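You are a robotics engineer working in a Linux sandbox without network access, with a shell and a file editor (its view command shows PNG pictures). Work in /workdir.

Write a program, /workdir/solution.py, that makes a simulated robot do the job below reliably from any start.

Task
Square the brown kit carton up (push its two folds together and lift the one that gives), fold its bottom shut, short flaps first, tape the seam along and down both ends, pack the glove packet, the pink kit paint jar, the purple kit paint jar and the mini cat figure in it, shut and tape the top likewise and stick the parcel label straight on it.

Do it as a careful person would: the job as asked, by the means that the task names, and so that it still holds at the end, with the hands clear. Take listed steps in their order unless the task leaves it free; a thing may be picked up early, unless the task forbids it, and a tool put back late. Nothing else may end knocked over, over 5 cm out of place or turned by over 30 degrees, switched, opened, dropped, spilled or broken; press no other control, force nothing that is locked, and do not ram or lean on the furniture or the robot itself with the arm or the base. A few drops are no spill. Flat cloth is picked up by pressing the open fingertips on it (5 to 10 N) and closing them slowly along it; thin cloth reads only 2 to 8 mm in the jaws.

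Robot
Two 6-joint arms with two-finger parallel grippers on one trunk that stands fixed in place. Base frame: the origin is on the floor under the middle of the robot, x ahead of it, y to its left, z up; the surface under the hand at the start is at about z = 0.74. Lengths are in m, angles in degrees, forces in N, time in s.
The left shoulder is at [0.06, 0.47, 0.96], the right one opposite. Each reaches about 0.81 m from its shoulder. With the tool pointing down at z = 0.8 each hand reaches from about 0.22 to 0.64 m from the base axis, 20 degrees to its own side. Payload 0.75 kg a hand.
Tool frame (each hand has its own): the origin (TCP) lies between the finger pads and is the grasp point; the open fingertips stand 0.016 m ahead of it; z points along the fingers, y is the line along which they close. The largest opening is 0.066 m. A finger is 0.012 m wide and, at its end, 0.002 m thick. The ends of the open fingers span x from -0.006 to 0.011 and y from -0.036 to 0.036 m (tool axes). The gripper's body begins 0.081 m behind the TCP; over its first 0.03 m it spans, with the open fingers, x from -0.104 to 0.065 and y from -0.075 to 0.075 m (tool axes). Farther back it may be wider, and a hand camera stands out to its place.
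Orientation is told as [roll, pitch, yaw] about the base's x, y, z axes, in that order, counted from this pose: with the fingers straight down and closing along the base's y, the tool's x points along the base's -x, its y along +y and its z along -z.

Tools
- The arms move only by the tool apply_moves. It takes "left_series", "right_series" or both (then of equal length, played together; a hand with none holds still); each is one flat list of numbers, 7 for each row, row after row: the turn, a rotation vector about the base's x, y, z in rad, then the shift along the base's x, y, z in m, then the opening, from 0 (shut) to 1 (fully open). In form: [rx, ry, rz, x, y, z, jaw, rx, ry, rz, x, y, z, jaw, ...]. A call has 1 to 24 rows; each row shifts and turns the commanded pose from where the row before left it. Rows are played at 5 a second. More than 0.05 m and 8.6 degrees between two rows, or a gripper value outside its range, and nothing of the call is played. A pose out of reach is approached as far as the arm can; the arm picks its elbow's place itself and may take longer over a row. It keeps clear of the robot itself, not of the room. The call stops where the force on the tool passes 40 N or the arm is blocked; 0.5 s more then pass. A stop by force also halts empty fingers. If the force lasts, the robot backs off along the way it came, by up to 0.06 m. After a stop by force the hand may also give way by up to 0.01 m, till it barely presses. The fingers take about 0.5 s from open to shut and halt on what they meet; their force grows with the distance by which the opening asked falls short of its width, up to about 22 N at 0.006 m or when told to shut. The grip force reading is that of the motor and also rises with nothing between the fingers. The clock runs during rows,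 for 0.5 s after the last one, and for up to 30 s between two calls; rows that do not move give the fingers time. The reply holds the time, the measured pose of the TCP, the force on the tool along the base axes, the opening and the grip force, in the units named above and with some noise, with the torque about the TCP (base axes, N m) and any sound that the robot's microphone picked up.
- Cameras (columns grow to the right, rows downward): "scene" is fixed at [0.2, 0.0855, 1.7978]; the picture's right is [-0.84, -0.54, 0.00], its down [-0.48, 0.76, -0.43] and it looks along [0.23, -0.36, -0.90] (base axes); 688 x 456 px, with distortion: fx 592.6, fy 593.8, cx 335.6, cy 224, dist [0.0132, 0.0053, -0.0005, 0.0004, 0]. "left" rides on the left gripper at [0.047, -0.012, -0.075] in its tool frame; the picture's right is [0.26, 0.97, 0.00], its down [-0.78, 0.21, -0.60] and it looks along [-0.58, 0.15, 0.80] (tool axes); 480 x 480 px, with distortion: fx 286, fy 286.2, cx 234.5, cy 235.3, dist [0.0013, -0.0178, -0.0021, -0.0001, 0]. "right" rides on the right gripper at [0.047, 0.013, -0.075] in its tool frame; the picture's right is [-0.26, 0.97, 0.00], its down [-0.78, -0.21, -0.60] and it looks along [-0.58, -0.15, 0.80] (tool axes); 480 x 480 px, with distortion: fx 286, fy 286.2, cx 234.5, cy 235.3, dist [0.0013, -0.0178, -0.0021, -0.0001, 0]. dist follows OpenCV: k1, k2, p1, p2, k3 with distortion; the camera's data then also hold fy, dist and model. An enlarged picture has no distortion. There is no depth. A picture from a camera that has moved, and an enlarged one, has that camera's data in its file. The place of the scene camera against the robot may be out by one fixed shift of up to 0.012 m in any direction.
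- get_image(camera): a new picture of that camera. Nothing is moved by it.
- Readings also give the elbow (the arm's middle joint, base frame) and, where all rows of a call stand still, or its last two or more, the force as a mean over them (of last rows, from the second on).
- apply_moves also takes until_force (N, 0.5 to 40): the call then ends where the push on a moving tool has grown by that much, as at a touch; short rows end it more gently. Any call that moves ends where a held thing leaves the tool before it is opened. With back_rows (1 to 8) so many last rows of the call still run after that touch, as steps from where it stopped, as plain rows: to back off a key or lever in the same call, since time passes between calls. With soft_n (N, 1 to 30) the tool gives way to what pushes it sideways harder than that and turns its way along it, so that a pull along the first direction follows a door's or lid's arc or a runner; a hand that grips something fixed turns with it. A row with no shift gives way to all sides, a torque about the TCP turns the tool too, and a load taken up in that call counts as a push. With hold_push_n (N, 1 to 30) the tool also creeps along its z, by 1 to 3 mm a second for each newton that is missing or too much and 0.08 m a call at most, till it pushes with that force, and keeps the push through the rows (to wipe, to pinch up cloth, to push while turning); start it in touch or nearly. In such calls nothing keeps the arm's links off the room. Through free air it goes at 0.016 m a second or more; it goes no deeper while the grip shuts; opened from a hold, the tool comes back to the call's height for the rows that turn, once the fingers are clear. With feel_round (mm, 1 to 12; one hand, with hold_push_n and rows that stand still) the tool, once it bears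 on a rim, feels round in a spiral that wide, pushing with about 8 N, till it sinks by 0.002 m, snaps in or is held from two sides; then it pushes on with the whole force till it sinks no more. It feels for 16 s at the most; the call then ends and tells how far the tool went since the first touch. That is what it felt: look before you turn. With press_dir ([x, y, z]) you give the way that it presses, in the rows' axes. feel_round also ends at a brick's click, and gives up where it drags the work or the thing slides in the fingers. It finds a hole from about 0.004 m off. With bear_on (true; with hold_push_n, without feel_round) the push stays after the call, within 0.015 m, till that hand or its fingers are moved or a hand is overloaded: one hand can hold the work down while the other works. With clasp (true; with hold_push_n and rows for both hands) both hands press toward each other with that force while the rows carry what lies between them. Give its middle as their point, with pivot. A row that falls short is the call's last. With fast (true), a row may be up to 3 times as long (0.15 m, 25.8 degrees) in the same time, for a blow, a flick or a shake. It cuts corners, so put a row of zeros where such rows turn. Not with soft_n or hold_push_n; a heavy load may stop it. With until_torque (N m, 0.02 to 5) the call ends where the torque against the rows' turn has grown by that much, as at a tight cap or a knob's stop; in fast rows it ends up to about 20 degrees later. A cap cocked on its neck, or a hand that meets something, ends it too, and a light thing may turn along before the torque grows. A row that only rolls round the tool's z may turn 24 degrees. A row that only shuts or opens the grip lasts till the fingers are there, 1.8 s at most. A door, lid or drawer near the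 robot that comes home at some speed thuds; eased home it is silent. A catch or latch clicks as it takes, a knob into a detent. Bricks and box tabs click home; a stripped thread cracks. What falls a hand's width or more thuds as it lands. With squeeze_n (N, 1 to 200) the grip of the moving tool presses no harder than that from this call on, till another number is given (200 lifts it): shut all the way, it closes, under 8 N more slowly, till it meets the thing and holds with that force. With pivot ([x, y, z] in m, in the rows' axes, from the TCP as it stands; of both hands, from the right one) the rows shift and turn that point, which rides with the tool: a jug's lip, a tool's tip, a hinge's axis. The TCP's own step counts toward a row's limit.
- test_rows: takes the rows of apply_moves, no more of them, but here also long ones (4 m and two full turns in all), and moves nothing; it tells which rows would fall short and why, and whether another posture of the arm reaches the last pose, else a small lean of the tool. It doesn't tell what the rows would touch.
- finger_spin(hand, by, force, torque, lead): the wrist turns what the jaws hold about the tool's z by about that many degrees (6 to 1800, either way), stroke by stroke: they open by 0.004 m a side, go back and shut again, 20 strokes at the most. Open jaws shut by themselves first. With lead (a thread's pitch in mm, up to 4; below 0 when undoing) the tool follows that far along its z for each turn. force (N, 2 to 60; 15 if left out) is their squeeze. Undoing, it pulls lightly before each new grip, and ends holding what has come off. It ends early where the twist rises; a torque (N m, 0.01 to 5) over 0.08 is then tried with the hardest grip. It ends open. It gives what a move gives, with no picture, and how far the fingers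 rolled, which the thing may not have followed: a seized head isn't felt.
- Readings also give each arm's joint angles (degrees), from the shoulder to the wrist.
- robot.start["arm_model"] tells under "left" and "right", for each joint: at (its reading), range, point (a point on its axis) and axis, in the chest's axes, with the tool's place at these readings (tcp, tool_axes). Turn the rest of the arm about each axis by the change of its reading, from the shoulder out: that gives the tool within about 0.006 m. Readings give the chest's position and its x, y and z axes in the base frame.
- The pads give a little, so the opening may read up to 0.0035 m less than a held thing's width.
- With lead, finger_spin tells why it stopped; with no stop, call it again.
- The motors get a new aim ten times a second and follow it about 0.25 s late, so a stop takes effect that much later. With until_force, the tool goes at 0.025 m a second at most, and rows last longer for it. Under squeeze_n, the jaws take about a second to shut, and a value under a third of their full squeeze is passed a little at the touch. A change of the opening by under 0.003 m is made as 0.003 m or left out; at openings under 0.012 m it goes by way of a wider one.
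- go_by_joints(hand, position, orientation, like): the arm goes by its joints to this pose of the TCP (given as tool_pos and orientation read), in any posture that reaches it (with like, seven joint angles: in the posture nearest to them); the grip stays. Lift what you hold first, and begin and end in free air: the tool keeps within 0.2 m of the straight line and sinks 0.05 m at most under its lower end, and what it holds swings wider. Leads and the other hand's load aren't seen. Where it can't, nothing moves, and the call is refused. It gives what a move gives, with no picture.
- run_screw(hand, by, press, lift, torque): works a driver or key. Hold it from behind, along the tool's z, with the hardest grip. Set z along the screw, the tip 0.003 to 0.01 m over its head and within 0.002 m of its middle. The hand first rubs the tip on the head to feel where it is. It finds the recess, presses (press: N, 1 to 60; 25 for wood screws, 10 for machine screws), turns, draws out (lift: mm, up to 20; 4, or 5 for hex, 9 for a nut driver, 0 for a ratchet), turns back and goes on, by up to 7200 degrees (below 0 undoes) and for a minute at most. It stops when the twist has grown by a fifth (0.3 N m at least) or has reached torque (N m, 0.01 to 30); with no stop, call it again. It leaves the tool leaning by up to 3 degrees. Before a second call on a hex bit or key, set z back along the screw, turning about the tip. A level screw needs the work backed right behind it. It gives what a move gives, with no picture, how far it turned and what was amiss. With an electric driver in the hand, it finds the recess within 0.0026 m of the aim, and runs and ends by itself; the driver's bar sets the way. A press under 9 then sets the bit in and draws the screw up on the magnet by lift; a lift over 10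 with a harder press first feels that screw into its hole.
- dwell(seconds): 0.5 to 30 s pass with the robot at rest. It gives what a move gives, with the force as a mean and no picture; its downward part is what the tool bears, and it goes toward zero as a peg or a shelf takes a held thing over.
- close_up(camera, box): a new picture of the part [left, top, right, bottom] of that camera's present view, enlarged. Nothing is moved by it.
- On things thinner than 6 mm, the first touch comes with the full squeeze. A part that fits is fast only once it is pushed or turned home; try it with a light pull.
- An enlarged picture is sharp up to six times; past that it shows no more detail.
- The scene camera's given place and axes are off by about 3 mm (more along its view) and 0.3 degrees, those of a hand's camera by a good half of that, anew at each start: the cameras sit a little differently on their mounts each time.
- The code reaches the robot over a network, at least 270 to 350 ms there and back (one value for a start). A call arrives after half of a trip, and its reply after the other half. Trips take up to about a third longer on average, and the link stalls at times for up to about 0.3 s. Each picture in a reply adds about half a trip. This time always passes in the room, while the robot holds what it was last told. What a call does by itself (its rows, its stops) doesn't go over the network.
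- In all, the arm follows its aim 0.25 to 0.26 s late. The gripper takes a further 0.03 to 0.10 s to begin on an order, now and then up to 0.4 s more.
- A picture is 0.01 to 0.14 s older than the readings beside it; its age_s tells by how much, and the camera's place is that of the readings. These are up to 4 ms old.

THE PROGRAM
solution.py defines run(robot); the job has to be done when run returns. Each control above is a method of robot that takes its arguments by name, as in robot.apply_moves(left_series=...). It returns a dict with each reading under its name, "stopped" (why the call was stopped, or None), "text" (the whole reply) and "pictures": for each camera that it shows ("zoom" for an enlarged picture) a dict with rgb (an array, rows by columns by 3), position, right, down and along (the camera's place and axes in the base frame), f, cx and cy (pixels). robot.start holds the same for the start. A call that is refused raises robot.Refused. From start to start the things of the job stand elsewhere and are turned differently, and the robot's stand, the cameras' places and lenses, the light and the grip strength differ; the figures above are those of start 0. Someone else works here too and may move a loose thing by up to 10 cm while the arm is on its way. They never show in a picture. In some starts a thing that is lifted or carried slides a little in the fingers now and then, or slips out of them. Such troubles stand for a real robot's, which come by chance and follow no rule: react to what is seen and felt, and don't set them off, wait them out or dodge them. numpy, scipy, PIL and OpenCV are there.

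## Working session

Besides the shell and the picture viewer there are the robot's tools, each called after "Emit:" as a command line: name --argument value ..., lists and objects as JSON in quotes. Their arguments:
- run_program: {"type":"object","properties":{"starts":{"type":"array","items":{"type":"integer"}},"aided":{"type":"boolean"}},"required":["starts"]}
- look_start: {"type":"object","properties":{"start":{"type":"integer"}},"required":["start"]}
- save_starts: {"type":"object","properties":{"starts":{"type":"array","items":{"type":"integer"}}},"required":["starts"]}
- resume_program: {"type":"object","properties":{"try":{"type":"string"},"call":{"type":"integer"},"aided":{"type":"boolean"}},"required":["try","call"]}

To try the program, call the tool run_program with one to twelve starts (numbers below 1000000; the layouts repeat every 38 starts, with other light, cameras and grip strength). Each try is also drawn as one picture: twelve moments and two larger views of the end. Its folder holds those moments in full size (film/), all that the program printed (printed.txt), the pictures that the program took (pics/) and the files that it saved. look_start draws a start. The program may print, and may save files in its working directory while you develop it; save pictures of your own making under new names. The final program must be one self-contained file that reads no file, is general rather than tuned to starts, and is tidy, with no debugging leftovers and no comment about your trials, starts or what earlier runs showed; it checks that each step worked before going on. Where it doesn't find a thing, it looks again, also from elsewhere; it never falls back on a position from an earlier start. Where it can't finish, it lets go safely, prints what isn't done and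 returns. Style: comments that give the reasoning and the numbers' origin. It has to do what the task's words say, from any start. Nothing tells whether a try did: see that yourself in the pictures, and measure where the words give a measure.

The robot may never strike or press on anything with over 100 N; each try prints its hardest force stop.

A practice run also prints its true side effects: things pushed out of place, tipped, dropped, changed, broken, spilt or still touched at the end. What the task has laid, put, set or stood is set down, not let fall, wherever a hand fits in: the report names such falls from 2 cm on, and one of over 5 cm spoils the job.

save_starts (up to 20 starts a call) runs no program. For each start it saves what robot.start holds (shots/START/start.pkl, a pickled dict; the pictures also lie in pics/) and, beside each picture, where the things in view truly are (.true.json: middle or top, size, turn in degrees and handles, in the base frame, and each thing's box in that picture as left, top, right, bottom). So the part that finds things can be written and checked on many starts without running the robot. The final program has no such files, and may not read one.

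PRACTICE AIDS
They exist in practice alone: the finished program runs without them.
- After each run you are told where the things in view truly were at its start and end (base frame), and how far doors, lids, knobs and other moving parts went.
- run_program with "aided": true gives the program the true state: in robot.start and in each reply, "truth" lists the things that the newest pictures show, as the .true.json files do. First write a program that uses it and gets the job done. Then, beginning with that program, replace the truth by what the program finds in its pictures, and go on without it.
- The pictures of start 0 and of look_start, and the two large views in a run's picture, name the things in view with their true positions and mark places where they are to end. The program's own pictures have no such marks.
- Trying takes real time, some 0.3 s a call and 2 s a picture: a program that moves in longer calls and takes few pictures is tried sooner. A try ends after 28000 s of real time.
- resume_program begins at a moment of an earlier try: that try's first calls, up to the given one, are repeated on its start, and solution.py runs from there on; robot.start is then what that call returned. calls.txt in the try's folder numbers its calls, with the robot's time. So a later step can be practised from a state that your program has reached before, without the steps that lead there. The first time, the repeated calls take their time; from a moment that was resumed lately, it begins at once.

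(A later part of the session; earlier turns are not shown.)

```bash
cd /workdir && for d in runs/136_start*; do echo "== $d"; grep -E "DROP|BACK|lay|mv|trouble|AGAIN|lift failed|no drop|turnover|!!" $d/log.txt | cut -c1-200; done
```

```text
== runs/136_start1
120 AGAIN cat figure [484, 68, 778] 105 [0.0, 0.0, 1.0] true ([491, 69, 778], 104.0, 0)
136 DROP -1 [484, -523, 837] 74 0.0
149 AGAIN tape gun [395, -662, 787] 46 [0.3, -0.9, 0.0] true ([394, -644, 789], 55.0, 90)
149 lay
152   mv True [351, -709, 775] [0.5, 0.5, -0.7] [0, -1, 0] 66.0 ([394, -644, 789], 55.0, 90)
155   mv True [347, -709, 868] [0.5, 0.5, -0.7] [-3, -1, -7] 33.8 ([397, -655, 838], 46.0, 90)
158   mv True [371, -564, 828] [0.5, 0.7, -0.6] [2, 1, 9] 34.7 ([438, -531, 808], 22.0, 31)
162 !!  ["right  out of reach: row 1 (row 1: the arm can't take that pose from this posture; short by 0.0 m and 3.0 degrees)"] move_gun>insist>take_gun>lay_gun>grip
165   mv True [344, -616, 853] [0.5, 0.7, -0.6] [-7, 0, -12] 66.0 ([421, -545, 770], 1.0, 1)
179 AGAIN tape gun [423, -545, 769] 3 [0.0, 0.0, 1.0] true ([421, -545, 770], 1.0, 1)
203 BACK
217 DROP 1 [496, -553, 867] 36 0.0295
235 lift failed
238 lift failed
241 lift failed
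241 lay
244   mv True [553, -624, 766] [0.7, -0.1, -0.7] [2, 3, 2] 66.0 ([611, -646, 768], -4.0, 174)
248   mv True [547, -630, 852] [0.7, -0.1, -0.7] [-3, -3, -12] 21.7 ([607, -654, 840], -6.0, 167)
251   mv True [369, -576, 773] [0.7, -0.1, -0.7] [0, -1, -1] 21.7 ([429, -599, 771], -6.0, 178)
260   mv True [343, -572, 825] [0.7, -0.1, -0.7] [1, 0, 0] 66.0 ([431, -599, 767], -6.0, 176)
272 AGAIN tape gun [431, -598, 767] -6 [0.0, 0.0, -1.0] true ([431, -599, 767], -6.0, 176)
272 turnover
295 AGAIN tape gun [441, -575, 769] -6 [0.0, 0.0, 1.0] true ([441, -575, 769], -8.0, 0)
310 DROP -1 [509, -574, 841] 75 0.0
323 AGAIN tape gun [505, -617, 826] 44 [-0.8, -0.6, 0.0] true ([504, -618, 817], 79.0, 90)
323 lay
323 tight travel move_gun>insist>take_gun>lay_gun>travel right 3
328   mv True [480, -641, 885] [-0.1, -0.1, -1.0] [0, 0, 3] 66.0 ([503, -620, 817], 79.0, 90)
334   mv True [481, -638, 948] [-0.1, -0.1, -1.0] [-1, 1, -3] 66.0 ([489, -698, 789], 78.0, 90)
346 AGAIN tape gun [493, -706, 787] 73 [0.3, -0.9, 0.0] true ([489, -698, 789], 78.0, 90)
346 lay
352   mv True [473, -769, 780] [0.2, 0.7, -0.7] [-1, -1, 5] 66.0 ([489, -698, 789], 78.0, 90)
356   mv True [473, -769, 861] [0.2, 0.7, -0.7] [-2, -1, -14] 33.8 ([494, -704, 836], 72.0, 89)
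359   mv True [373, -565, 823] [0.5, 0.7, -0.6] [3, 0, 4] 34.4 ([435, -535, 801], 21.0, 33)
365   mv True [349, -615, 854] [0.5, 0.7, -0.6] [2, 0, -2] 66.0 ([428, -554, 769], 16.0, 0)
377 AGAIN tape gun [429, -554, 769] 17 [0.0, 0.0, 1.0] true ([428, -554, 769], 16.0, 0)
402 BACK
== runs/136_start10
60 DROP -1 [556, -506, 821] 83 0.0
76 AGAIN tape gun [573, -539, 787] 91 [0.3, -0.9, 0.0] true ([550, -552, 802], 82.0, 90)
76 lay
80   mv True [585, -608, 818] [0.1, 0.7, -0.7] [10, -5, 43] 66.1 ([556, -572, 789], 87.0, 90)
83   mv True [581, -633, 884] [0.1, 0.7, -0.7] [9, -4, 44] 66.1 ([556, -572, 789], 87.0, 90)
94 AGAIN tape gun [559, -575, 787] 85 [0.3, -0.9, 0.0] true ([556, -572, 789], 87.0, 90)
94 lay
99   mv True [546, -636, 778] [0.1, 0.7, -0.7] [-7, 3, 3] 66.1 ([556, -571, 789], 87.0, 90)
104   mv True [564, -646, 873] [0.1, 0.7, -0.7] [11, -6, -2] 33.6 ([571, -587, 831], 84.0, 90)
107   mv True [379, -570, 866] [0.5, 0.6, -0.6] [10, -5, 48] 33.6 ([425, -532, 824], 26.0, 43)
114   mv True [358, -620, 898] [0.5, 0.6, -0.6] [12, -4, 48] 65.8 ([415, -562, 769], 21.0, 0)
126 AGAIN tape gun [416, -561, 769] 22 [0.0, 0.0, 1.0] true ([415, -562, 769], 21.0, 0)
139 lift failed
151 lift failed
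163 lift failed
163 lay
169   mv True [357, -598, 791] [0.7, 0.2, -0.7] [-5, 0, 27] 65.8 ([415, -562, 769], 21.0, 0)
172   mv True [335, -604, 855] [0.7, 0.2, -0.7] [-2, 5, 26] 65.8 ([415, -562, 769], 21.0, 0)
184 AGAIN tape gun [416, -562, 769] 22 [0.0, 0.0, 1.0] true ([415, -562, 769], 21.0, 0)
197 lift failed
209 lift failed
221 lift failed
221 lay
227   mv True [360, -603, 792] [0.7, 0.2, -0.7] [-3, -4, 28] 65.8 ([415, -562, 769], 21.0, 0)
230   mv True [337, -607, 858] [0.7, 0.2, -0.7] [-1, 2, 29] 65.8 ([415, -562, 769], 21.0, 0)
242 AGAIN tape gun [416, -561, 769] 22 [0.0, 0.0, 1.0] true ([415, -562, 769], 21.0, 0)
255 lift failed
267 lift failed
283 lift failed
295 lift failed
307 lift failed
307 lay
313   mv True [356, -602, 792] [0.7, 0.2, -0.7] [-7, -3, 28] 65.8 ([415, -562, 769], 21.0, 0)
316   mv True [333, -605, 856] [0.7, 0.2, -0.7] [-4, 4, 27] 65.8 ([415, -562, 769], 21.0, 0)
328 AGAIN tape gun [416, -562, 769] 22 [0.0, 0.0, 1.0] true ([415, -562, 769], 21.0, 0)
341 lift failed
353 lift failed
365 lift failed
365 lay
371   mv True [357, -603, 793] [0.7, 0.2, -0.7] [-6, -4, 29] 65.8 ([415, -562, 769], 21.0, 0)
374   mv True [336, -609, 860] [0.7, 0.2, -0.7] [-1, -1, 31] 65.8 ([415, -562, 769], 21.0, 0)
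386 AGAIN tape gun [416, -562, 769] 22 [0.0, 0.0, 1.0] true ([415, -562, 769], 21.0, 0)
399 lift failed
411 lift failed
423 lift failed
423 lay
429   mv True [361, -604, 795] [0.7, 0.2, -0.7] [-2, -5, 31] 65.8 ([415, -562, 769], 21.0, 0)
432   mv True [338, -611, 860] [0.7, 0.2, -0.7] [0, -2, 32] 65.8 ([415, -562, 769], 21.0, 0)
444 AGAIN tape gun [416, -562, 769] 22 [0.0, 0.0, 1.0] true ([415, -562, 769], 21.0, 0)
458 lift failed
470 lift failed
482 lift failed
482 lay
488   mv True [359, -600, 793] [0.7, 0.2, -0.7] [-4, -1, 29] 65.8 ([415, -562, 769], 21.0, 0)
491   mv True [337, -606, 858] [0.7, 0.2, -0.7] [-1, 3, 29] 65.8 ([415, -562, 769], 21.0, 0)
503 AGAIN tape gun [416, -561, 769] 22 [0.0, 0.0, 1.0] true ([415, -562, 769], 21.0, 0)
516 lift failed
528 lift failed
540 lift failed
540 lay
546   mv True [358, -600, 794] [0.7, 0.2, -0.7] [-5, -1, 30] 65.8 ([415, -562, 769], 21.0, 0)
549   mv True [334, -606, 857] [0.7, 0.2, -0.7] [-3, 3, 29] 65.8 ([415, -562, 769], 21.0, 0)
561 AGAIN tape gun [416, -561, 769] 22 [0.0, 0.0, 1.0] true ([415, -562, 769], 21.0, 0)
574 lift failed
586 lift failed
598 lift failed
598 lay
604   mv True [358, -605, 796] [0.7, 0.2, -0.7] [-5, -6, 32] 65.8 ([415, -562, 769], 21.0, 0)
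607   mv True [335, -609, 860] [0.7, 0.2, -0.7] [-3, 0, 31] 65.8 ([415, -562, 769], 21.0, 0)
619 AGAIN tape gun [416, -561, 769] 22 [0.0, 0.0, 1.0] true ([415, -562, 769], 21.0, 0)
trouble the tape gun cannot be moved tion.py", line 2042, in move_gun
== runs/136_start14
120 AGAIN cat figure [306, 98, 778] 15 [0.0, 0.0, 1.0] true ([309, 100, 778], 25.0, 0)
137 DROP -1 [557, -461, 840] 100 0.0
150 AGAIN tape gun [541, -514, 826] 71 [-0.8, -0.6, 0.0] true None
150 lay
150 tight travel move_gun>insist>take_gun>lay_gun>travel right 3
154   mv True [530, -549, 883] [-0.0, -0.1, -1.0] [0, -3, 1] 66.0 ([547, -580, 793], 94.0, 90)
160   mv True [531, -542, 949] [-0.0, -0.1, -1.0] [0, 1, -3] 65.8 ([548, -597, 789], 93.0, 90)
171 AGAIN tape gun [559, -603, 787] 90 [0.3, -0.9, 0.0] true None
171 lay
177   mv True [559, -665, 778] [0.0, 0.3, -0.9] [0, 2, 3] 65.8 ([548, -597, 789], 93.0, 90)
182   mv True [556, -667, 862] [-0.0, 0.3, -0.9] [-3, 1, -13] 30.2 ([553, -610, 825], 92.0, 84)
185   mv True [370, -565, 829] [0.1, 0.8, -0.6] [1, 1, 11] 30.7 ([424, -529, 805], 36.0, 32)
190   mv True [364, -619, 861] [0.1, 0.8, -0.6] [-1, 0, 2] 65.8 ([417, -551, 769], 30.0, 0)
201 AGAIN tape gun [418, -548, 769] 31 [0.0, 0.0, 1.0] true ([417, -551, 769], 30.0, 0)
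223 BACK
237 DROP 1 [534, -559, 846] 5 0.0398
267 DROP -1 [580, -545, 850] 100 0.0
280 AGAIN tape gun [613, -664, 787] 89 [0.3, -0.9, 0.0] true None
280 lay
286   mv True [625, -734, 822] [0.4, 0.3, -0.9] [12, -5, 47] 66.0 ([610, -664, 789], 98.0, 90)
289   mv True [594, -736, 838] [0.3, 0.3, -0.9] [0, 0, -4] 66.0 ([610, -664, 789], 98.0, 90)
300 AGAIN tape gun [622, -663, 787] 93 [0.3, -0.9, 0.0] true None
300 lay
304   mv True [627, -731, 775] [0.2, -0.0, -1.0] [1, -3, 0] 66.0 ([610, -664, 789], 98.0, 90)
309   mv True [626, -726, 865] [0.2, -0.0, -1.0] [-1, 1, -10] 31.9 ([633, -676, 824], 81.0, 96)
312   mv True [368, -567, 832] [-0.3, 0.8, -0.6] [-1, -2, 13] 31.7 ([413, -527, 805], 43.0, 31)
319   mv True [379, -620, 855] [-0.3, 0.7, -0.6] [0, -1, 1] 66.0 ([409, -552, 769], 40.0, 0)
330 AGAIN tape gun [410, -549, 769] 42 [0.0, 0.0, 1.0] true ([409, -552, 769], 40.0, 0)
350 BACK
== runs/136_start21
120 AGAIN cat figure [414, 344, 778] 105 [0.0, 0.0, 1.0] true ([413, 350, 778], 113.0, 0)
135 DROP -1 [518, -515, 833] 103 0.0
148 AGAIN tape gun [513, -494, 826] 80 [-0.8, -0.6, 0.0] true ([530, -542, 817], 107.0, 90)
148 lay
148 tight travel move_gun>insist>take_gun>lay_gun>travel right 3
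151   mv True [507, -529, 882] [-0.0, -0.1, -1.0] [0, -1, 0] 65.9 ([530, -542, 817], 107.0, 90)
155   mv True [508, -524, 951] [-0.0, -0.1, -1.0] [0, 1, -1] 65.9 ([530, -542, 817], 107.0, 90)
166 AGAIN tape gun [525, -536, 826] 93 [-0.8, -0.6, 0.0] true ([530, -542, 817], 107.0, 90)
166 lay
166 tight travel move_gun>insist>take_gun>lay_gun>travel right 3
170   mv True [528, -568, 881] [0.0, -0.1, -1.0] [1, 2, 0] 65.9 ([530, -542, 817], 107.0, 90)
175   mv True [528, -567, 949] [0.0, -0.1, -1.0] [1, 1, -2] 65.9 ([525, -545, 817], 99.0, 90)
184 AGAIN tape gun [523, -533, 826] 90 [-0.8, -0.6, 0.0] true ([525, -545, 817], 99.0, 90)
184 lay
184 tight travel move_gun>insist>take_gun>lay_gun>travel right 3
190   mv True [520, -567, 883] [0.0, -0.1, -1.0] [-3, 0, 1] 65.9 ([525, -545, 817], 99.0, 90)
196   mv True [523, -563, 949] [-0.0, -0.1, -1.0] [0, 2, -3] 65.9 ([525, -545, 817], 99.0, 90)
205 AGAIN tape gun [523, -533, 826] 90 [-0.8, -0.6, 0.0] true ([525, -545, 817], 99.0, 90)
205 lay
211   mv True [523, -565, 884] [-0.0, -0.1, -1.0] [0, 2, 2] 65.9 ([525, -545, 817], 99.0, 90)
216   mv True [523, -564, 948] [-0.0, -0.1, -1.0] [0, 0, -3] 65.9 ([525, -545, 817], 99.0, 90)
225 AGAIN tape gun [523, -533, 826] 90 [-0.8, -0.6, 0.0] true ([525, -545, 817], 99.0, 90)
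225 lay
225 tight travel move_gun>insist>take_gun>lay_gun>travel right 3
229   mv True [523, -566, 882] [-0.0, -0.1, -1.0] [0, 2, 1] 65.9 ([525, -545, 817], 99.0, 90)
234   mv True [524, -563, 949] [-0.0, -0.1, -1.0] [1, 2, -2] 65.9 ([525, -545, 817], 99.0, 90)
243 AGAIN tape gun [523, -533, 826] 90 [-0.8, -0.6, 0.0] true ([525, -545, 817], 99.0, 90)
243 lay
243 tight travel move_gun>insist>take_gun>lay_gun>travel right 3
247   mv True [524, -569, 883] [-0.0, -0.1, -1.0] [1, -1, 1] 65.9 ([525, -545, 817], 99.0, 90)
251   mv True [524, -564, 949] [-0.0, -0.1, -1.0] [1, 1, -3] 65.9 ([525, -545, 817], 100.0, 90)
260 AGAIN tape gun [523, -533, 826] 90 [-0.8, -0.6, 0.0] true ([525, -545, 817], 100.0, 90)
260 lay
260 tight travel move_gun>insist>take_gun>lay_gun>travel right 3
266   mv True [523, -569, 887] [0.0, -0.1, -1.0] [0, -1, 5] 65.9 ([525, -545, 817], 100.0, 90)
271   mv True [524, -562, 948] [-0.0, -0.1, -1.0] [1, 3, -3] 65.9 ([525, -545, 817], 100.0, 90)
280 AGAIN tape gun [523, -534, 826] 90 [-0.8, -0.6, 0.0] true ([525, -545, 817], 100.0, 90)
280 lay
280 tight travel move_gun>insist>take_gun>lay_gun>travel right 3
284   mv True [524, -567, 884] [-0.0, -0.1, -1.0] [1, 1, 2] 65.9 ([525, -545, 817], 100.0, 90)
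290   mv True [524, -563, 950] [0.0, -0.1, -1.0] [0, 2, -1] 65.9 ([525, -545, 817], 100.0, 90)
299 AGAIN tape gun [526, -535, 826] 88 [-0.8, -0.6, 0.0] true ([525, -545, 817], 100.0, 90)
299 lay
299 tight travel move_gun>insist>take_gun>lay_gun>travel right 3
303   mv True [525, -568, 884] [-0.0, -0.1, -1.0] [1, 1, 2] 65.9 ([525, -545, 817], 100.0, 90)
308   mv True [525, -565, 950] [-0.0, -0.1, -1.0] [0, 1, -2] 65.5 ([525, -545, 817], 100.0, 90)
317 AGAIN tape gun [520, -532, 826] 95 [-0.8, -0.6, 0.0] true ([525, -545, 817], 100.0, 90)
317 lay
317 tight travel move_gun>insist>take_gun>lay_gun>travel right 3
321   mv True [523, -565, 881] [0.0, -0.1, -1.0] [1, 1, 0] 65.5 ([525, -545, 817], 100.0, 90)
325   mv True [523, -562, 949] [0.0, -0.1, -1.0] [1, 1, -3] 65.9 ([525, -545, 817], 100.0, 90)
334 AGAIN tape gun [521, -534, 826] 94 [-0.8, -0.6, 0.0] true ([525, -545, 817], 100.0, 90)
334 lay
334 tight travel move_gun>insist>take_gun>lay_gun>travel right 3
340   mv True [521, -567, 886] [0.0, -0.1, -1.0] [-2, 1, 4] 65.9 ([525, -545, 817], 100.0, 90)
346   mv True [523, -563, 947] [-0.0, -0.1, -1.0] [0, 3, -4] 65.9 ([525, -545, 817], 100.0, 90)
355 AGAIN tape gun [523, -532, 826] 90 [-0.8, -0.6, 0.0] true ([525, -545, 817], 100.0, 90)
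355 lay
359   mv True [524, -569, 883] [0.0, -0.1, -1.0] [1, -2, 2] 65.9 ([525, -545, 817], 100.0, 90)
364   mv True [524, -561, 947] [-0.0, -0.1, -1.0] [0, 3, -4] 65.9 ([525, -545, 817], 100.0, 90)
373 AGAIN tape gun [521, -535, 826] 93 [-0.8, -0.6, 0.0] true ([525, -545, 817], 100.0, 90)
374 lay
374 tight travel move_gun>insist>take_gun>lay_gun>travel right 3
380   mv True [522, -569, 883] [0.0, -0.1, -1.0] [-1, 0, 2] 65.9 ([525, -545, 817], 100.0, 90)
384   mv True [523, -565, 950] [-0.0, -0.1, -1.0] [0, 1, -1] 65.9 ([525, -545, 817], 100.0, 90)
393 AGAIN tape gun [522, -535, 826] 92 [-0.8, -0.6, 0.0] true ([525, -545, 817], 100.0, 90)
393 lay
393 tight travel move_gun>insist>take_gun>lay_gun>travel right 3
397   mv True [523, -569, 883] [0.0, -0.1, -1.0] [0, 0, 1] 65.9 ([525, -545, 817], 100.0, 90)
401   mv True [524, -565, 949] [-0.0, -0.1, -1.0] [1, 1, -2] 65.9 ([525, -545, 817], 100.0, 90)
410 AGAIN tape gun [523, -531, 826] 90 [-0.8, -0.6, 0.0] true ([525, -545, 817], 100.0, 90)
410 lay
410 tight travel move_gun>insist>take_gun>lay_gun>travel right 3
416   mv True [523, -565, 883] [0.0, -0.1, -1.0] [0, 1, 2] 65.9 ([525, -545, 817], 100.0, 90)
421   mv True [524, -562, 948] [-0.0, -0.1, -1.0] [1, 1, -3] 65.9 ([525, -545, 817], 100.0, 90)
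430 AGAIN tape gun [523, -533, 826] 91 [-0.8, -0.6, 0.0] true ([525, -545, 817], 100.0, 90)
430 lay
430 tight travel move_gun>insist>take_gun>lay_gun>travel right 3
436   mv True [524, -567, 883] [0.0, -0.1, -1.0] [0, 1, 1] 65.9 ([525, -545, 817], 100.0, 90)
440   mv True [524, -563, 949] [-0.0, -0.1, -1.0] [0, 1, -2] 65.9 ([525, -545, 817], 100.0, 90)
449 AGAIN tape gun [520, -535, 826] 94 [-0.8, -0.6, 0.0] true ([525, -545, 817], 100.0, 90)
449 lay
449 tight travel move_gun>insist>take_gun>lay_gun>travel right 3
453   mv True [523, -568, 883] [0.0, -0.1, -1.0] [0, 2, 1] 65.9 ([525, -545, 817], 100.0, 90)
459   mv True [524, -565, 949] [0.0, -0.1, -1.0] [1, 2, -3] 65.9 ([525, -545, 817], 100.0, 90)
468 AGAIN tape gun [524, -533, 826] 91 [-0.8, -0.6, 0.0] true ([525, -545, 817], 100.0, 90)
468 lay
468 tight travel move_gun>insist>take_gun>lay_gun>travel right 3
474   mv True [523, -564, 881] [-0.0, -0.1, -1.0] [-2, 3, 0] 65.9 ([525, -545, 817], 100.0, 90)
480   mv True [526, -562, 948] [-0.0, -0.1, -1.0] [1, 3, -4] 65.9 ([525, -545, 817], 100.0, 90)
489 AGAIN tape gun [520, -535, 826] 94 [-0.8, -0.6, 0.0] true ([525, -545, 817], 100.0, 90)
489 lay
489 tight travel move_gun>insist>take_gun>lay_gun>travel right 3
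493   mv True [521, -567, 883] [0.0, -0.1, -1.0] [-1, 2, 2] 65.9 ([525, -545, 817], 100.0, 90)
498   mv True [524, -566, 949] [-0.0, -0.1, -1.0] [1, 0, -3] 65.9 ([525, -545, 817], 100.0, 90)
507 AGAIN tape gun [524, -532, 826] 91 [-0.8, -0.6, 0.0] true ([525, -545, 817], 100.0, 90)
507 lay
507 tight travel move_gun>insist>take_gun>lay_gun>travel right 3
513   mv True [524, -565, 884] [0.0, -0.1, -1.0] [-1, 1, 2] 65.9 ([525, -545, 817], 100.0, 90)
518   mv True [524, -563, 948] [-0.0, -0.1, -1.0] [0, 1, -3] 65.9 ([525, -545, 817], 100.0, 90)
527 AGAIN tape gun [523, -534, 826] 90 [-0.8, -0.6, 0.0] true ([525, -545, 817], 100.0, 90)
527 lay
527 tight travel move_gun>insist>take_gun>lay_gun>travel right 3
531   mv True [524, -571, 883] [0.0, -0.1, -1.0] [0, -3, 1] 65.9 ([525, -545, 817], 100.0, 90)
537   mv True [525, -564, 949] [-0.0, -0.1, -1.0] [1, 1, -2] 65.9 ([525, -545, 817], 100.0, 90)
546 AGAIN tape gun [525, -533, 826] 88 [-0.8, -0.6, 0.0] true ([525, -545, 817], 100.0, 90)
546 lay
546 tight travel move_gun>insist>take_gun>lay_gun>travel right 3
550   mv True [523, -569, 883] [-0.0, -0.1, -1.0] [-1, -2, 1] 65.9 ([525, -545, 817], 100.0, 90)
556   mv True [525, -562, 949] [-0.0, -0.1, -1.0] [1, 2, -2] 65.9 ([525, -545, 817], 100.0, 90)
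565 AGAIN tape gun [521, -535, 826] 94 [-0.8, -0.6, 0.0] true ([525, -545, 817], 100.0, 90)
565 lay
565 tight travel move_gun>insist>take_gun>lay_gun>travel right 3
571   mv True [522, -568, 884] [0.0, -0.1, -1.0] [-1, 1, 3] 65.9 ([525, -545, 817], 100.0, 90)
576   mv True [522, -565, 947] [-0.0, -0.1, -1.0] [0, 1, -5] 65.5 ([525, -545, 817], 100.0, 90)
585 AGAIN tape gun [524, -532, 826] 91 [-0.8, -0.6, 0.0] true ([525, -545, 817], 100.0, 90)
585 lay
585 tight travel move_gun>insist>take_gun>lay_gun>travel right 3
591   mv True [522, -569, 882] [-0.0, -0.1, -1.0] [-2, -2, 0] 65.5 ([525, -545, 817], 100.0, 90)
596   mv True [525, -562, 949] [0.0, -0.1, -1.0] [1, 2, -2] 65.9 ([525, -545, 817], 100.0, 90)
605 AGAIN tape gun [521, -534, 826] 94 [-0.8, -0.6, 0.0] true ([525, -545, 817], 100.0, 90)
606 lay
606 tight travel move_gun>insist>take_gun>lay_gun>travel right 3
612   mv True [522, -566, 883] [0.0, -0.1, -1.0] [-2, 2, 2] 65.9 ([525, -545, 817], 100.0, 90)
618   mv True [525, -564, 951] [0.0, -0.1, -1.0] [2, 1, 0] 65.9 ([525, -545, 817], 100.0, 90)
627 AGAIN tape gun [524, -533, 826] 91 [-0.8, -0.6, 0.0] true ([525, -545, 817], 100.0, 90)
627 lay
627 tight travel move_gun>insist>take_gun>lay_gun>travel right 3
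633   mv True [523, -567, 882] [0.0, -0.1, -1.0] [-1, 0, 1] 65.9 ([525, -545, 817], 100.0, 90)
637   mv True [524, -563, 950] [-0.0, -0.1, -1.0] [0, 1, -1] 65.9 ([525, -545, 817], 100.0, 90)
646 AGAIN tape gun [523, -533, 826] 91 [-0.8, -0.6, 0.0] true ([525, -545, 817], 100.0, 90)
646 lay
646 tight travel move_gun>insist>take_gun>lay_gun>travel right 3
650   mv True [523, -567, 883] [0.0, -0.1, -1.0] [0, 1, 2] 65.9 ([525, -545, 817], 100.0, 90)
654   mv True [524, -563, 950] [-0.0, -0.1, -1.0] [0, 2, -1] 65.9 ([525, -545, 817], 100.0, 90)
663 AGAIN tape gun [523, -533, 826] 91 [-0.8, -0.6, 0.0] true ([525, -545, 817], 100.0, 90)
663 lay
663 tight travel move_gun>insist>take_gun>lay_gun>travel right 3
667   mv True [523, -567, 883] [0.0, -0.1, -1.0] [-1, 1, 2] 65.9 ([525, -545, 817], 100.0, 90)
672   mv True [524, -563, 948] [-0.0, -0.1, -1.0] [1, 1, -4] 65.9 ([525, -545, 817], 100.0, 90)
681 AGAIN tape gun [521, -534, 826] 94 [-0.8, -0.6, 0.0] true ([525, -545, 817], 100.0, 90)
681 lay
681 tight travel move_gun>insist>take_gun>lay_gun>travel right 3
685   mv True [523, -568, 884] [0.0, -0.1, -1.0] [0, 1, 2] 65.9 ([525, -545, 817], 100.0, 90)
690   mv True [525, -565, 947] [0.0, -0.1, -1.0] [2, 1, -4] 65.9 ([525, -545, 817], 100.0, 90)
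699 AGAIN tape gun [524, -533, 826] 91 [-0.8, -0.6, 0.0] true ([525, -545, 817], 100.0, 90)
699 lay
699 tight travel move_gun>insist>take_gun>lay_gun>travel right 3
705   mv True [523, -567, 883] [0.0, -0.1, -1.0] [-2, 0, 1] 65.9 ([525, -545, 817], 100.0, 90)
711   mv True [525, -565, 949] [-0.0, -0.1, -1.0] [0, -1, -3] 65.9 ([525, -545, 817], 100.0, 90)
720 AGAIN tape gun [521, -535, 826] 94 [-0.8, -0.6, 0.0] true ([525, -545, 817], 100.0, 90)
720 lay
720 tight travel move_gun>insist>take_gun>lay_gun>travel right 3
724   mv True [523, -569, 883] [0.0, -0.1, -1.0] [0, 0, 2] 65.9 ([525, -545, 817], 100.0, 90)
728   mv True [523, -566, 949] [0.0, -0.1, -1.0] [0, 0, -2] 65.9 ([525, -545, 817], 100.0, 90)
737 AGAIN tape gun [516, -539, 826] 92 [-0.8, -0.6, 0.0] true ([525, -545, 817], 100.0, 90)
737 lay
737 tight travel move_gun>insist>take_gun>lay_gun>travel right 3
741   mv True [518, -574, 882] [0.0, -0.1, -1.0] [0, 0, 1] 65.9 ([525, -545, 817], 100.0, 90)
745   mv True [518, -570, 950] [0.0, -0.1, -1.0] [1, 0, -1] 65.9 ([525, -545, 817], 100.0, 90)
754 AGAIN tape gun [522, -527, 826] 90 [-0.8, -0.6, 0.0] true ([525, -545, 817], 100.0, 90)
754 lay
754 tight travel move_gun>insist>take_gun>lay_gun>travel right 3
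758   mv True [523, -561, 882] [0.0, -0.1, -1.0] [1, 0, 1] 65.9 ([525, -545, 817], 100.0, 90)
762   mv True [523, -558, 949] [-0.0, -0.1, -1.0] [1, 1, -2] 65.5 ([525, -545, 817], 100.0, 90)
771 AGAIN tape gun [521, -534, 826] 95 [-0.8, -0.6, 0.0] true ([525, -545, 817], 100.0, 90)
771 lay
771 tight travel move_gun>insist>take_gun>lay_gun>travel right 3
775   mv True [524, -567, 883] [0.0, -0.1, -1.0] [0, 0, 2] 65.5 ([525, -545, 817], 100.0, 90)
779   mv True [524, -564, 950] [-0.0, -0.1, -1.0] [1, 0, -2] 65.9 ([525, -545, 817], 100.0, 90)
788 AGAIN tape gun [521, -535, 826] 94 [-0.8, -0.6, 0.0] true ([525, -545, 817], 100.0, 90)
788 lay
788 tight travel move_gun>insist>take_gun>lay_gun>travel right 3
794   mv True [521, -568, 885] [0.0, -0.1, -1.0] [-2, 2, 3] 65.9 ([525, -545, 817], 100.0, 90)
799   mv True [524, -566, 946] [0.0, -0.1, -1.0] [1, 0, -5] 65.9 ([525, -545, 817], 100.0, 90)
808 AGAIN tape gun [524, -535, 826] 91 [-0.8, -0.6, 0.0] true ([525, -545, 817], 100.0, 90)
808 lay
808 tight travel move_gun>insist>take_gun>lay_gun>travel right 3
814   mv True [523, -569, 885] [0.0, -0.1, -1.0] [-2, 0, 3] 65.9 ([525, -545, 817], 100.0, 90)
820   mv True [525, -565, 948] [-0.0, -0.1, -1.0] [0, 1, -4] 65.9 ([525, -545, 817], 100.0, 90)
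829 AGAIN tape gun [521, -535, 826] 94 [-0.8, -0.6, 0.0] true ([525, -545, 817], 100.0, 90)
trouble the tape gun cannot be moved tion.py", line 2042, in move_gun
== runs/136_start278
56 DROP -1 [561, -580, 850] 89 0.0
72 AGAIN tape gun [559, -605, 826] 91 [-0.8, -0.6, 0.0] true ([560, -611, 827], 94.0, 90)
72 lay
72 tight travel move_gun>insist>take_gun>lay_gun>travel right 3
76   mv True [562, -639, 882] [0.0, -0.1, -1.0] [2, 1, 1] 66.0 ([560, -611, 827], 94.0, 90)
81   mv True [561, -640, 972] [-0.0, -0.1, -1.0] [1, -1, -10] 33.7 ([558, -612, 919], 93.0, 89)
84   mv True [368, -567, 817] [0.8, 0.5, -0.5] [-1, -2, -2] 33.7 ([423, -556, 802], 2.0, 39)
89   mv True [333, -611, 855] [0.8, 0.5, -0.5] [0, -1, 1] 65.8 ([411, -584, 769], -10.0, 0)
101 AGAIN tape gun [413, -585, 769] -8 [0.0, 0.0, 1.0] true ([411, -584, 769], -10.0, 0)
122 BACK
130 !!  row 3 (right ): the held thing left the tool take_gun>lift_gun>shift
133 lift failed
148 DROP 1 [468, -430, 851] 49 0.0288
167 lift failed
174 lift failed
178 lift failed
178 lay
184   mv True [538, -613, 764] [0.7, 0.0, -0.7] [3, 4, 0] 65.8 ([599, -644, 767], -10.0, 176)
188   mv True [530, -618, 856] [0.7, -0.0, -0.7] [-5, -2, -8] 21.7 ([596, -637, 839], -1.0, 164)
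191   mv True [366, -576, 765] [0.7, -0.1, -0.7] [-2, -1, -9] 21.8 ([431, -599, 768], -5.0, 177)
195 !!  ["right  out of reach: row 3 (row 3: the arm would meet the robot's body; short by 0.003 m and 0.0 degrees)"] take_gun>lay_gun>back_off
197   mv False [348, -573, 806] [0.7, -0.1, -0.7] [-1, 0, 0] 66.0 ([432, -596, 767], -6.0, 175)
211 AGAIN tape gun [432, -589, 767] -6 [0.0, 0.0, -1.0] true ([429, -587, 767], -7.0, 176)
211 turnover
214 !!  row 5 (right ) at 40 N  take_gun>turn_gun_over>descend
230 AGAIN tape gun [430, -583, 767] -7 [0.0, 0.0, -1.0] true ([428, -583, 767], -8.0, 176)
230 turnover
254 AGAIN tape gun [442, -570, 769] -5 [0.0, 0.0, 1.0] true ([441, -570, 769], -7.0, 0)
268 DROP -1 [581, -424, 824] 105 0.0
281 AGAIN tape gun [577, -459, 826] 93 [-0.8, -0.6, 0.0] true ([589, -460, 817], 109.0, 90)
281 lay
281 tight travel move_gun>insist>take_gun>lay_gun>travel right 3
284   mv True [581, -495, 885] [0.0, -0.1, -1.0] [2, -2, 4] 66.0 ([589, -461, 817], 109.0, 90)
290   mv True [577, -488, 950] [0.0, -0.1, -1.0] [-2, 2, -1] 65.8 ([615, -537, 789], 109.0, 90)
299 AGAIN tape gun [625, -551, 787] 104 [0.3, -0.9, 0.0] true ([615, -537, 789], 109.0, 90)
299 lay
305   mv True [644, -613, 782] [0.2, 0.3, -0.9] [3, 1, 7] 65.8 ([615, -537, 789], 109.0, 90)
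309   mv True [637, -616, 862] [0.2, 0.3, -0.9] [-4, -3, -13] 30.6 ([642, -552, 824], 84.0, 98)
312   mv True [373, -565, 829] [0.1, 0.8, -0.6] [4, 0, 11] 31.1 ([431, -524, 804], 36.0, 31)
318   mv True [366, -618, 857] [0.1, 0.8, -0.6] [1, 0, 0] 66.0 ([422, -543, 769], 30.0, 0)
330 AGAIN tape gun [424, -544, 769] 31 [0.0, 0.0, 1.0] true ([422, -543, 769], 30.0, 0)
338 !!  row 3 (right ): the held thing left the tool move_gun>insist>take_gun>lift_gun>shift
341 lift failed
367 BACK
== runs/136_start28
61 DROP -1 [559, -577, 825] 17 0.0
78 AGAIN tape gun [439, -623, 787] 10 [0.3, -0.9, 0.0] true ([436, -617, 789], 17.0, 90)
78 lay
82   mv True [375, -637, 777] [0.7, 0.1, -0.7] [0, -3, 2] 66.0 ([436, -617, 789], 17.0, 90)
86   mv True [375, -631, 870] [0.7, 0.1, -0.7] [0, 3, -5] 33.7 ([434, -618, 849], 12.0, 83)
89   mv True [368, -566, 821] [0.5, 0.7, -0.6] [-1, -1, 3] 33.7 ([425, -541, 802], 18.0, 33)
95   mv True [344, -615, 854] [0.5, 0.7, -0.6] [-3, 0, -1] 66.0 ([421, -558, 769], 10.0, 0)
107 AGAIN tape gun [424, -557, 769] 10 [0.0, 0.0, 1.0] true ([421, -558, 769], 10.0, 0)
132 BACK
148 DROP 1 [455, -491, 860] 45 0.0228
159 !!  ['heard: thud'] withdraw>return_gun>lower
167 lift failed
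181 DROP 1 [506, -580, 843] 19 0.0
195 AGAIN tape gun [445, -590, 787] 32 [0.3, -0.9, 0.0] true ([447, -593, 789], 33.0, 90)
195 lay
199   mv True [389, -623, 775] [0.6, 0.4, -0.7] [-1, 1, 1] 66.0 ([447, -593, 789], 33.0, 90)
202   mv True [388, -623, 871] [0.6, 0.4, -0.7] [-2, 2, -4] 34.3 ([437, -591, 817], 32.0, 90)
205   mv True [376, -568, 838] [0.5, 0.7, -0.5] [7, -2, 20] 37.0 ([412, -504, 802], 40.0, 29)
215 !!  row 1 (right ): the held thing left the tool move_gun>insist>take_gun>lay_gun>lower
219   mv True [350, -621, 833] [0.5, 0.7, -0.6] [-3, 1, 4] 66.0 ([420, -500, 769], 28.0, 0)
233 AGAIN tape gun [422, -498, 769] 30 [0.0, 0.0, 1.0] true ([420, -500, 769], 28.0, 0)
257 BACK
== runs/136_start33
55 DROP -1 [476, -560, 843] 88 0.0
71 AGAIN tape gun [490, -704, 787] 75 [0.3, -0.9, 0.0] true None
71 lay
75   mv True [474, -769, 774] [0.2, 0.7, -0.7] [0, -3, -1] 66.0 ([475, -701, 789], 84.0, 90)
80   mv True [471, -767, 868] [0.2, 0.7, -0.7] [-2, -1, -7] 33.7 ([487, -707, 847], 75.0, 89)
83   mv True [370, -563, 823] [0.5, 0.7, -0.6] [1, 2, 4] 33.8 ([429, -541, 802], 19.0, 34)
89   mv True [347, -615, 853] [0.5, 0.7, -0.6] [0, 1, -1] 66.0 ([423, -561, 769], 10.0, 0)
101 AGAIN tape gun [424, -560, 769] 11 [0.0, 0.0, 1.0] true ([423, -561, 769], 10.0, 0)
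124 BACK
138 DROP 1 [469, -448, 867] 14 0.0435
159 !!  row 3 (right ): the held thing left the tool take_gun>lift_gun>shift
162 lift failed
177 DROP 1 [503, -448, 853] 10 0.052
183 !!  row 3 (right ): the held thing left the tool withdraw>return_gun>travel
== runs/136_start6
57 DROP -1 [462, -548, 846] 12 0.0
74 AGAIN tape gun [272, -542, 826] -48 [-0.8, -0.6, 0.0] true ([309, -582, 784], 9.0, 90)
74 lay
74 tight travel move_gun>insist>take_gun>lay_gun>travel right 3
77   mv True [247, -515, 881] [-0.1, 0.1, -1.0] [-1, 2, -1] 65.9 ([309, -582, 784], 9.0, 90)
82   mv True [252, -521, 951] [-0.1, 0.1, -1.0] [1, -1, -1] 65.9 ([309, -582, 784], 9.0, 90)
92 AGAIN tape gun [313, -597, 787] -2 [0.3, -0.9, 0.0] true ([309, -582, 784], 9.0, 90)
92 lay
96   mv True [247, -597, 773] [-0.0, 0.0, -1.0] [-2, -1, -2] 65.9 ([309, -582, 784], 9.0, 90)
101   mv True [250, -596, 874] [-0.0, 0.0, -1.0] [1, -1, -1] 33.8 ([317, -597, 883], -2.0, 90)
104   mv True [368, -569, 822] [-0.3, 0.8, -0.6] [-1, -4, 4] 40.7 ([402, -508, 795], 43.0, 23)
119   mv True [380, -619, 836] [-0.3, 0.7, -0.6] [0, 0, -2] 65.9 ([401, -511, 769], 39.0, 0)
130 AGAIN tape gun [403, -510, 769] 40 [0.0, 0.0, 1.0] true ([401, -511, 769], 39.0, 0)
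154 BACK
169 DROP 1 [513, -570, 843] 37 0.0533
174 !!  row 13 (right ): the held thing left the tool withdraw>return_gun>travel
trouble the tape gun has slipped out of the fingers 2931, in run
```

```bash
cd /workdir && ls runs/136_start21/ | head -30; ls runs/136_start21/pics | sed -n 1,200p | tr '\n' ' ' | cut -c1-1500; echo; sed -n 1,60p src/e_eyes.py; sed -n 180,260p src/e_eyes.py
```

```text
calls.txt
ck_survey.pkl
cks.txt
film
film.png
log.txt
moves.txt
pics
printed.txt
shot_0003.pkl
shot_0004.pkl
shot_0005.pkl
shot_0007.pkl
shot_0009.pkl
shot_0011.pkl
shot_0013.pkl
shot_0015.pkl
shot_0017.pkl
shot_0019.pkl
shot_0022.pkl
shot_0024.pkl
shot_0027.pkl
shot_0029.pkl
shot_0031.pkl
shot_0034.pkl
shot_0037.pkl
shot_0039.pkl
shot_0043.pkl
shot_0045.pkl
shot_0047.pkl
000_left.json 000_left.png 000_right.json 000_right.png 000_scene.json 000_scene.png 003_scene.json 003_scene.png 004_zoom.json 004_zoom.png 005_zoom.json 005_zoom.png 008_left.json 008_left.png 010_left.json 010_left.png 013_left.json 013_left.png 016_left.json 016_left.png 018_left.json 018_left.png 021_left.json 021_left.png 023_left.json 023_left.png 027_left.json 027_left.png 030_left.json 030_left.png 033_right.json 033_right.png 036_right.json 036_right.png 039_right.json 039_right.png 043_right.json 043_right.png 047_right.json 047_right.png 050_right.json 050_right.png 055_zoom.json 055_zoom.png 057_left.json 057_left.png 060_left.json 060_left.png 062_left.json 062_left.png 065_left.json 065_left.png 067_scene.json 067_scene.png 068_zoom.json 068_zoom.png 069_zoom.json 069_zoom.png 071_left.json 071_left.png 074_left.json 074_left.png 076_left.json 076_left.png 078_left.json 078_left.png 081_left.json 081_left.png 083_left.json 083_left.png 085_left.json 085_left.png 089_left.json 089_left.png 091_left.json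 091_left.png 095_right.json 095_right.png 098_right.json 098_right.png 100_right.json 100_right.png 104_right.json 104_right.png 108_right.json 108_right.png 110_right.json 110_right.png 112_zoom.json 112_zoom.png 115_left.json 115_left.png 117_left.json 117_left.png 119_left.json 119_left.png 122_left.json 122_left.png 124_zoom.json 124_zoom.png 127_left.json 127_left.png 129_left.json 129_left.png 131_left.json 131_left.png 134_left.json 134_left.png 136_zoom.j

# ---------------------------------------------------------------- finding things

PACKET, PINK, PURPLE, CAT = 'glove packet', 'pink jar', 'purple jar', 'cat figure'
FEEDER, EMPTY, GUN, LEAFLET = 'label feeder', 'empty feeder', 'tape gun', 'leaflet'
SIZES = {PACKET: (0.09, 0.048, 0.026), PINK: (0.048, 0.048, 0.05), PURPLE: (0.048, 0.048, 0.05), CAT: (0.048, 0.031, 0.077),
         FEEDER: (0.12, 0.145, 0.077), EMPTY: (0.12, 0.145, 0.077), GUN: (0.31, 0.13, 0.06), LEAFLET: (0.1, 0.43, 0.29)}
# Where these boxes lie in their things' frames, if not at the origin. The leaflet leans back.
MIDDLES = {FEEDER: pose((0, 0.014, -0.0375)), EMPTY: pose((0, 0.014, -0.0375)), GUN: pose((-0.035, -0.009, 0)),
           LEAFLET: pose((0.087, 0, 0.125), rot(Y, 15))}
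JAR = [(1, ring(0, 0.0158, 0.025)), (-0.8, ring(0.0162, 0.022, 0.025))]
# For each thing: the height of its frame, the turns to try, and its pattern, measured in close-ups.
# The feeder's frame is that of the label, which juts out toward -y. The gun's is its roll's,
# and the leaflet's is in the middle of its foot.
LOOKS = {
    PINK: (0.025, [0], [('pink', *patch) for patch in JAR]),
    PURPLE: (0.025, [0], [('purple', *patch) for patch in JAR]),
    PACKET: (0.013, range(0, 360, 10), [('blue', 0.8, border(-0.045, 0.045, 0, 0.024, 0.013, -0.004, 0.002)),
                                        ('blue', -0.6, border(-0.045, 0.045, -0.024, 0, 0.013, -0.004, 0.002)),
                                        ('light', 0.5, border(-0.045, 0.045, -0.024, 0, 0.013, -0.004, 0.002)),
                                        ('light', -0.5, border(-0.045, 0.045, -0.024, 0, 0.013, 0.004, 0.002))]),
    FEEDER: (0.075, range(0, 360, 6), [('light', 1, border(-0.038, 0.038, -0.057, 0.057, 0, -0.005, 0.0025)),
                                       ('light', -0.7, border(-0.038, 0.038, -0.057, 0.057, 0, 0.005, 0.0025)),
                                       ('light', -0.3, rectangle(-0.055, 0.055, 0.06, 0.08, 0, 0.005))]),
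    EMPTY: (0.075, np.arange(-42, 43, 6), [('dark', weight, border(-0.06, 0.06, -0.0325, 0.0855, z, width))
                                           for weight, z, width in ((0.7, 0, -0.006), (0.3, -0.075, -0.006), (-0.5, 0, 0.006))]),
    GUN: (0.029, range(0, 360, 5), [('red', 0.4, ring(0.026, 0.037, 0.025, 0.003)), ('orange', 0.3, ring(0.039, 0.05, 0.025, 0.003)),
                                    ('red', 0.4, rectangle(-0.185, -0.07, -0.034, -0.015, 0)),
                                    ('red', -0.2, rectangle(-0.185, -0.07, -0.054, -0.036, 0)),
                                    ('red', -0.2, rectangle(-0.185, -0.07, -0.013, 0.005, 0))]),
    LEAFLET: (0, range(-20, 21, 2), [('white', 1, rectangle(0.002, 0.014, -0.21, 0.21, 0.003, 0.006)),
                                     ('white', -1, rectangle(-0.014, -0.002, -0.21, 0.21, 0, 0.006))])}
# A gun that has fallen may stand on its roller, on its roll or on both. Points inside its handle, its roll and
# its loose tape show from any side then. Upside down, its grey plate covers the roll up to y = 0.016.
RING = np.array([[cos(a), sin(a), 0] for a in range(0, 360, 12)])
GUN_CORE = [('red', weight, np.vstack([(x, -0.0235, 0) + radius * RING[::3, ::-1] for x in np.linspace(-0.18, -0.07, 20)]))
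            for weight, radius in ((0.5, 0.009), (-0.4, 0.025))] + [
    ('orange', 0.3, 0.046 * RING),
    ('orange', 0.3, np.vstack([np.linspace((0.07, -0.003, z), (0.11, -0.055, z), 20) for z in (-0.015, 0, 0.015)]))]
GUN_BACK = [(colour, 0.3, points[points[:, 1] > 0.02] * (1, 1, -1)) for colour, _, points in LOOKS[GUN][2][:2]] + LOOKS[GUN][2][2:] + [
    (colour, -0.3, rectangle(-0.06, 0.04, -0.03, 0.012, -0.028, 0.006)) for colour in ('red', 'orange')]
# How it is turned in each of these rests, the height of its frame, and its pattern.
GUN_RESTS = [(rot(Y, -6.4) @ rot(X, 90), 0.059, GUN_CORE), (rot(Y, -19) @ rot(X, -90), 0.05, GUN_CORE),
             (rot(Y, 50) @ rot(X, -90), 0.053, GUN_CORE), (rot(X, 180), 0.027, GUN_BACK)]
# The cat is as grey as the table and shows only by its shape, here in mm: head, body, muzzle,
# ears, arms and legs.
CAT_PARTS = np.array([[(0, 1.5, 17), (18, 14.7, 14.5)], [(0, 0.5, -9), (13.5, 12.5, 14)], [(0, -11.5, 14), (6, 5, 4)]]
                     + [[(sign * x, 0.5, z), half] for sign in (-1, 1) for x, z, half in (
                         (11.5, 34, (5, 3, 7)), (16.5, -10.5, (6, 5, 10)), (8, -27.5, (5, 8, 10.5)))]) / 1000
CAT_RESTS = [np.eye(3), rot(X, -90)]  # on its feet or on its back; on its face it looks much the same
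# The scores from which a match is believed, about midway between true and false ones.
SURE = {PINK: 0.5, PURPLE: 0.5, PACKET: 0.33, FEEDER: 0.4, EMPTY: 0.33, GUN: 0.33, CAT: 0.35, LEAFLET: 0.2}
# Each hand looks from these places (x, y, height) at these spots on the table, with its wrist
# rolled by so much. They differ in all the joints, so that each joint's error shows, and
# between them they see each spot from about three sides.
SURVEY = {'left': [((0.20, 0.20, 1.14), (0.36, 0.35), 60), ((0.44, 0.45, 1.13), (0.44, 0.25), -60),
                   ((0.32, 0.45, 1.14), (0.36, 0.25), -60), ((0.27, 0.27, 1.10), (0.42, 0.28), 0),
                   ((0.36, 0.27, 1.09), (0.54, 0.14), 60), ((0.45, 0.17, 1.04), (0.47, -0.12), 60),
                   ((0.42, 0.07, 1.08), (0.52, -0.12), 120), ((0.30, 0.03, 1.02), (0.42, -0.22), -120),
                   ((0.26, 0.12, 1.08), (0.42, -0.04), 0)],
          'right': [((0.30, -0.52, 1.09), (0.47, -0.60), 0), ((0.44, -0.46, 1.06), (0.46, -0.62), 120),
        light, points = plan(views, 'light', TABLE), grid(TABLE)
        xs, ys = points[:, 0, 0], points[0, :, 1]
        rise = np.median((np.roll(light, -1, 0) - np.roll(light, 1, 0))[:, (ys > -0.7) & (ys < 0.3)], 1)
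        fall = np.median((np.roll(light, 1, 1) - np.roll(light, -1, 1))[(xs > 0.35) & (xs < 0.7)], 0)
        self.front = xs[np.argmax(rise * (xs > 0.16) * (xs < 0.33))]
        fall[-1] = 0.05  # where no edge shows, the table goes on beyond the plan
        self.left_edge = ys[np.argmax(fall * (ys > 0.3))]

    def match(self, name, views, near=vec(0.45, 0, 0), radius=1.0, decoys=(), fallen=(False,)):
        """The score and the frame of a thing's best match within that distance from a point;
        fallen tells whether it is sought as it should stand, toppled, or both."""
        points = grid(TABLE + 0.03)
        away = lambda point: np.linalg.norm((points - point)[..., :2], axis=-1)
        x, y = points[..., 0], points[..., 1]
        allowed = (away(near) < radius) & (x > self.front + 0.02) & (y < self.left_edge - 0.015)
        allowed &= x > 0.58 if name == LEAFLET else x < 0.7
        for decoy in decoys:
            allowed &= away(decoy) > 0.03
        if name == CAT:
            return self.match_cat(views, near, radius, allowed, [CAT_RESTS[rest] for rest in fallen])
        height, yaws, pattern = LOOKS[name]
        if name == EMPTY:  # it looks alike from all four sides
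            yaws = yaws + heading(self.places[name][:3, 0])
        matches, looks = [], [(np.eye(3), height, pattern)] + GUN_RESTS * (name == GUN and any(fallen))
        for R, height, pattern in looks:
            pattern = [(colour, weight, points @ R.T) for colour, weight, points in pattern]
            score = lambda T: likeness(views, pattern, T)[0]
            frame = refine(score, search(views, pattern, TABLE + height, yaws, allowed), 3 * (len(yaws) > 1))
            matches.append((score(frame), frame @ pose(R=R)))
        return max(matches, key=lambda match: match[0])

    def match_cat(self, views, near, radius, allowed, rests):
        """Drawing the cat is slow, so it is only tried where something grey stands up from the table."""
        def vacant(points):
            return np.min([(np.abs(at(inv(T), points)) - np.divide(size, 2))[..., :2].max(-1) for T, size in self.around([CAT])], 0) > 0.008

        points, matches = grid(TABLE + 0.03), [(0, pose(near))]
        allowed = allowed & vacant(points)
        for R in rests:
            parts = np.stack([CAT_PARTS[:, 0] @ R.T, np.abs(CAT_PARTS[:, 1] @ R.T)], 1)
            half = np.abs(R[2]) @ SIZES[CAT] / 2
            relief = (np.prod([plan(views, 'relief', TABLE + k * half) for k in (0.8, 1.17, 1.55)], 0) ** (1 / 3) + 1e-6) * allowed
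            peaks = np.argwhere((relief == ndimage.maximum_filter(relief, 9)) & allowed)
            spots = [(points[i, j], relief[i, j] / relief.max()) for i, j in peaks] if radius > 0.03 else [(near, 1)]
            for spot, share in sorted(spots, key=lambda spot: -spot[1])[:4]:
                score, frame = match_figure(views, parts, vec(*spot[:2], TABLE + half), range(0, 360, 15), 0.032 if toppled(R) else 0.02)
                matches.append((score * (1 + share) * (1 + vacant(frame[:3, 3])) / 4, frame @ pose(R=R)))
        return max(matches, key=lambda match: match[0])

    def survey(self):
        """Finds everything, and with it the errors of the arms and cameras."""
        for side in HANDS + HANDS:  # one hand may be in the other's way at first
            if norm(self.arms[side].goal[:3, 3] - self.homes[side][:3, 3]) > 0.001:
                self.jump(side, ik(side, self.homes[side]))
        self.go_home(*HANDS)
        for _ in range(3):
            views = self.look_everywhere()
            # Only the scene camera is well placed as yet, so its wide picture counts four times.
            flat = search(views[:1] * 3 + views, FLAT, TABLE, range(-150, -29, 5), grid(0)[..., 0] < 0.66)
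            if self.calibrate(views[1:], flat):
                break
        else:
            raise Trouble('the flat carton is not to be seen')
        self.place_camera(views[0])
        self.find_edges(views)
        for name in (LEAFLET, FEEDER, GUN, PINK, PURPLE, PACKET, CAT):
            score, self.places[name] = self.match(name, views)
            if score < SURE[name]:
                self.find_again(name)

    def look_closer(self, name, near):
        """Matches a thing in views from round that point. The other hand helps where the nearer one lacks room."""
        views = [self.look_down(near, 0.15)]
        for side in sorted(HANDS, key=lambda side: norm(near - SHOULDER[side])):
            back = unit((SHOULDER[side] - near) * vec(1, 1, 0))
            far = max(0.07, norm(near - SHOULDER[side]) - 0.58)
            for out, aside in ((far, 45), (far + 0.09, 45), (far + 0.16, 20)):
                if len(views) < 4 and out < 0.33:
                    views += self.look_round(side, [((*(near + out * rot(Z, turn) @ back)[:2], 1.05), near[:2], turn) for turn in (-aside, aside)])
        self.go_home(*HANDS)
        return self.match(name, views, near, 0.14 + 0.06 * (name == GUN), fallen=(False, True))
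```

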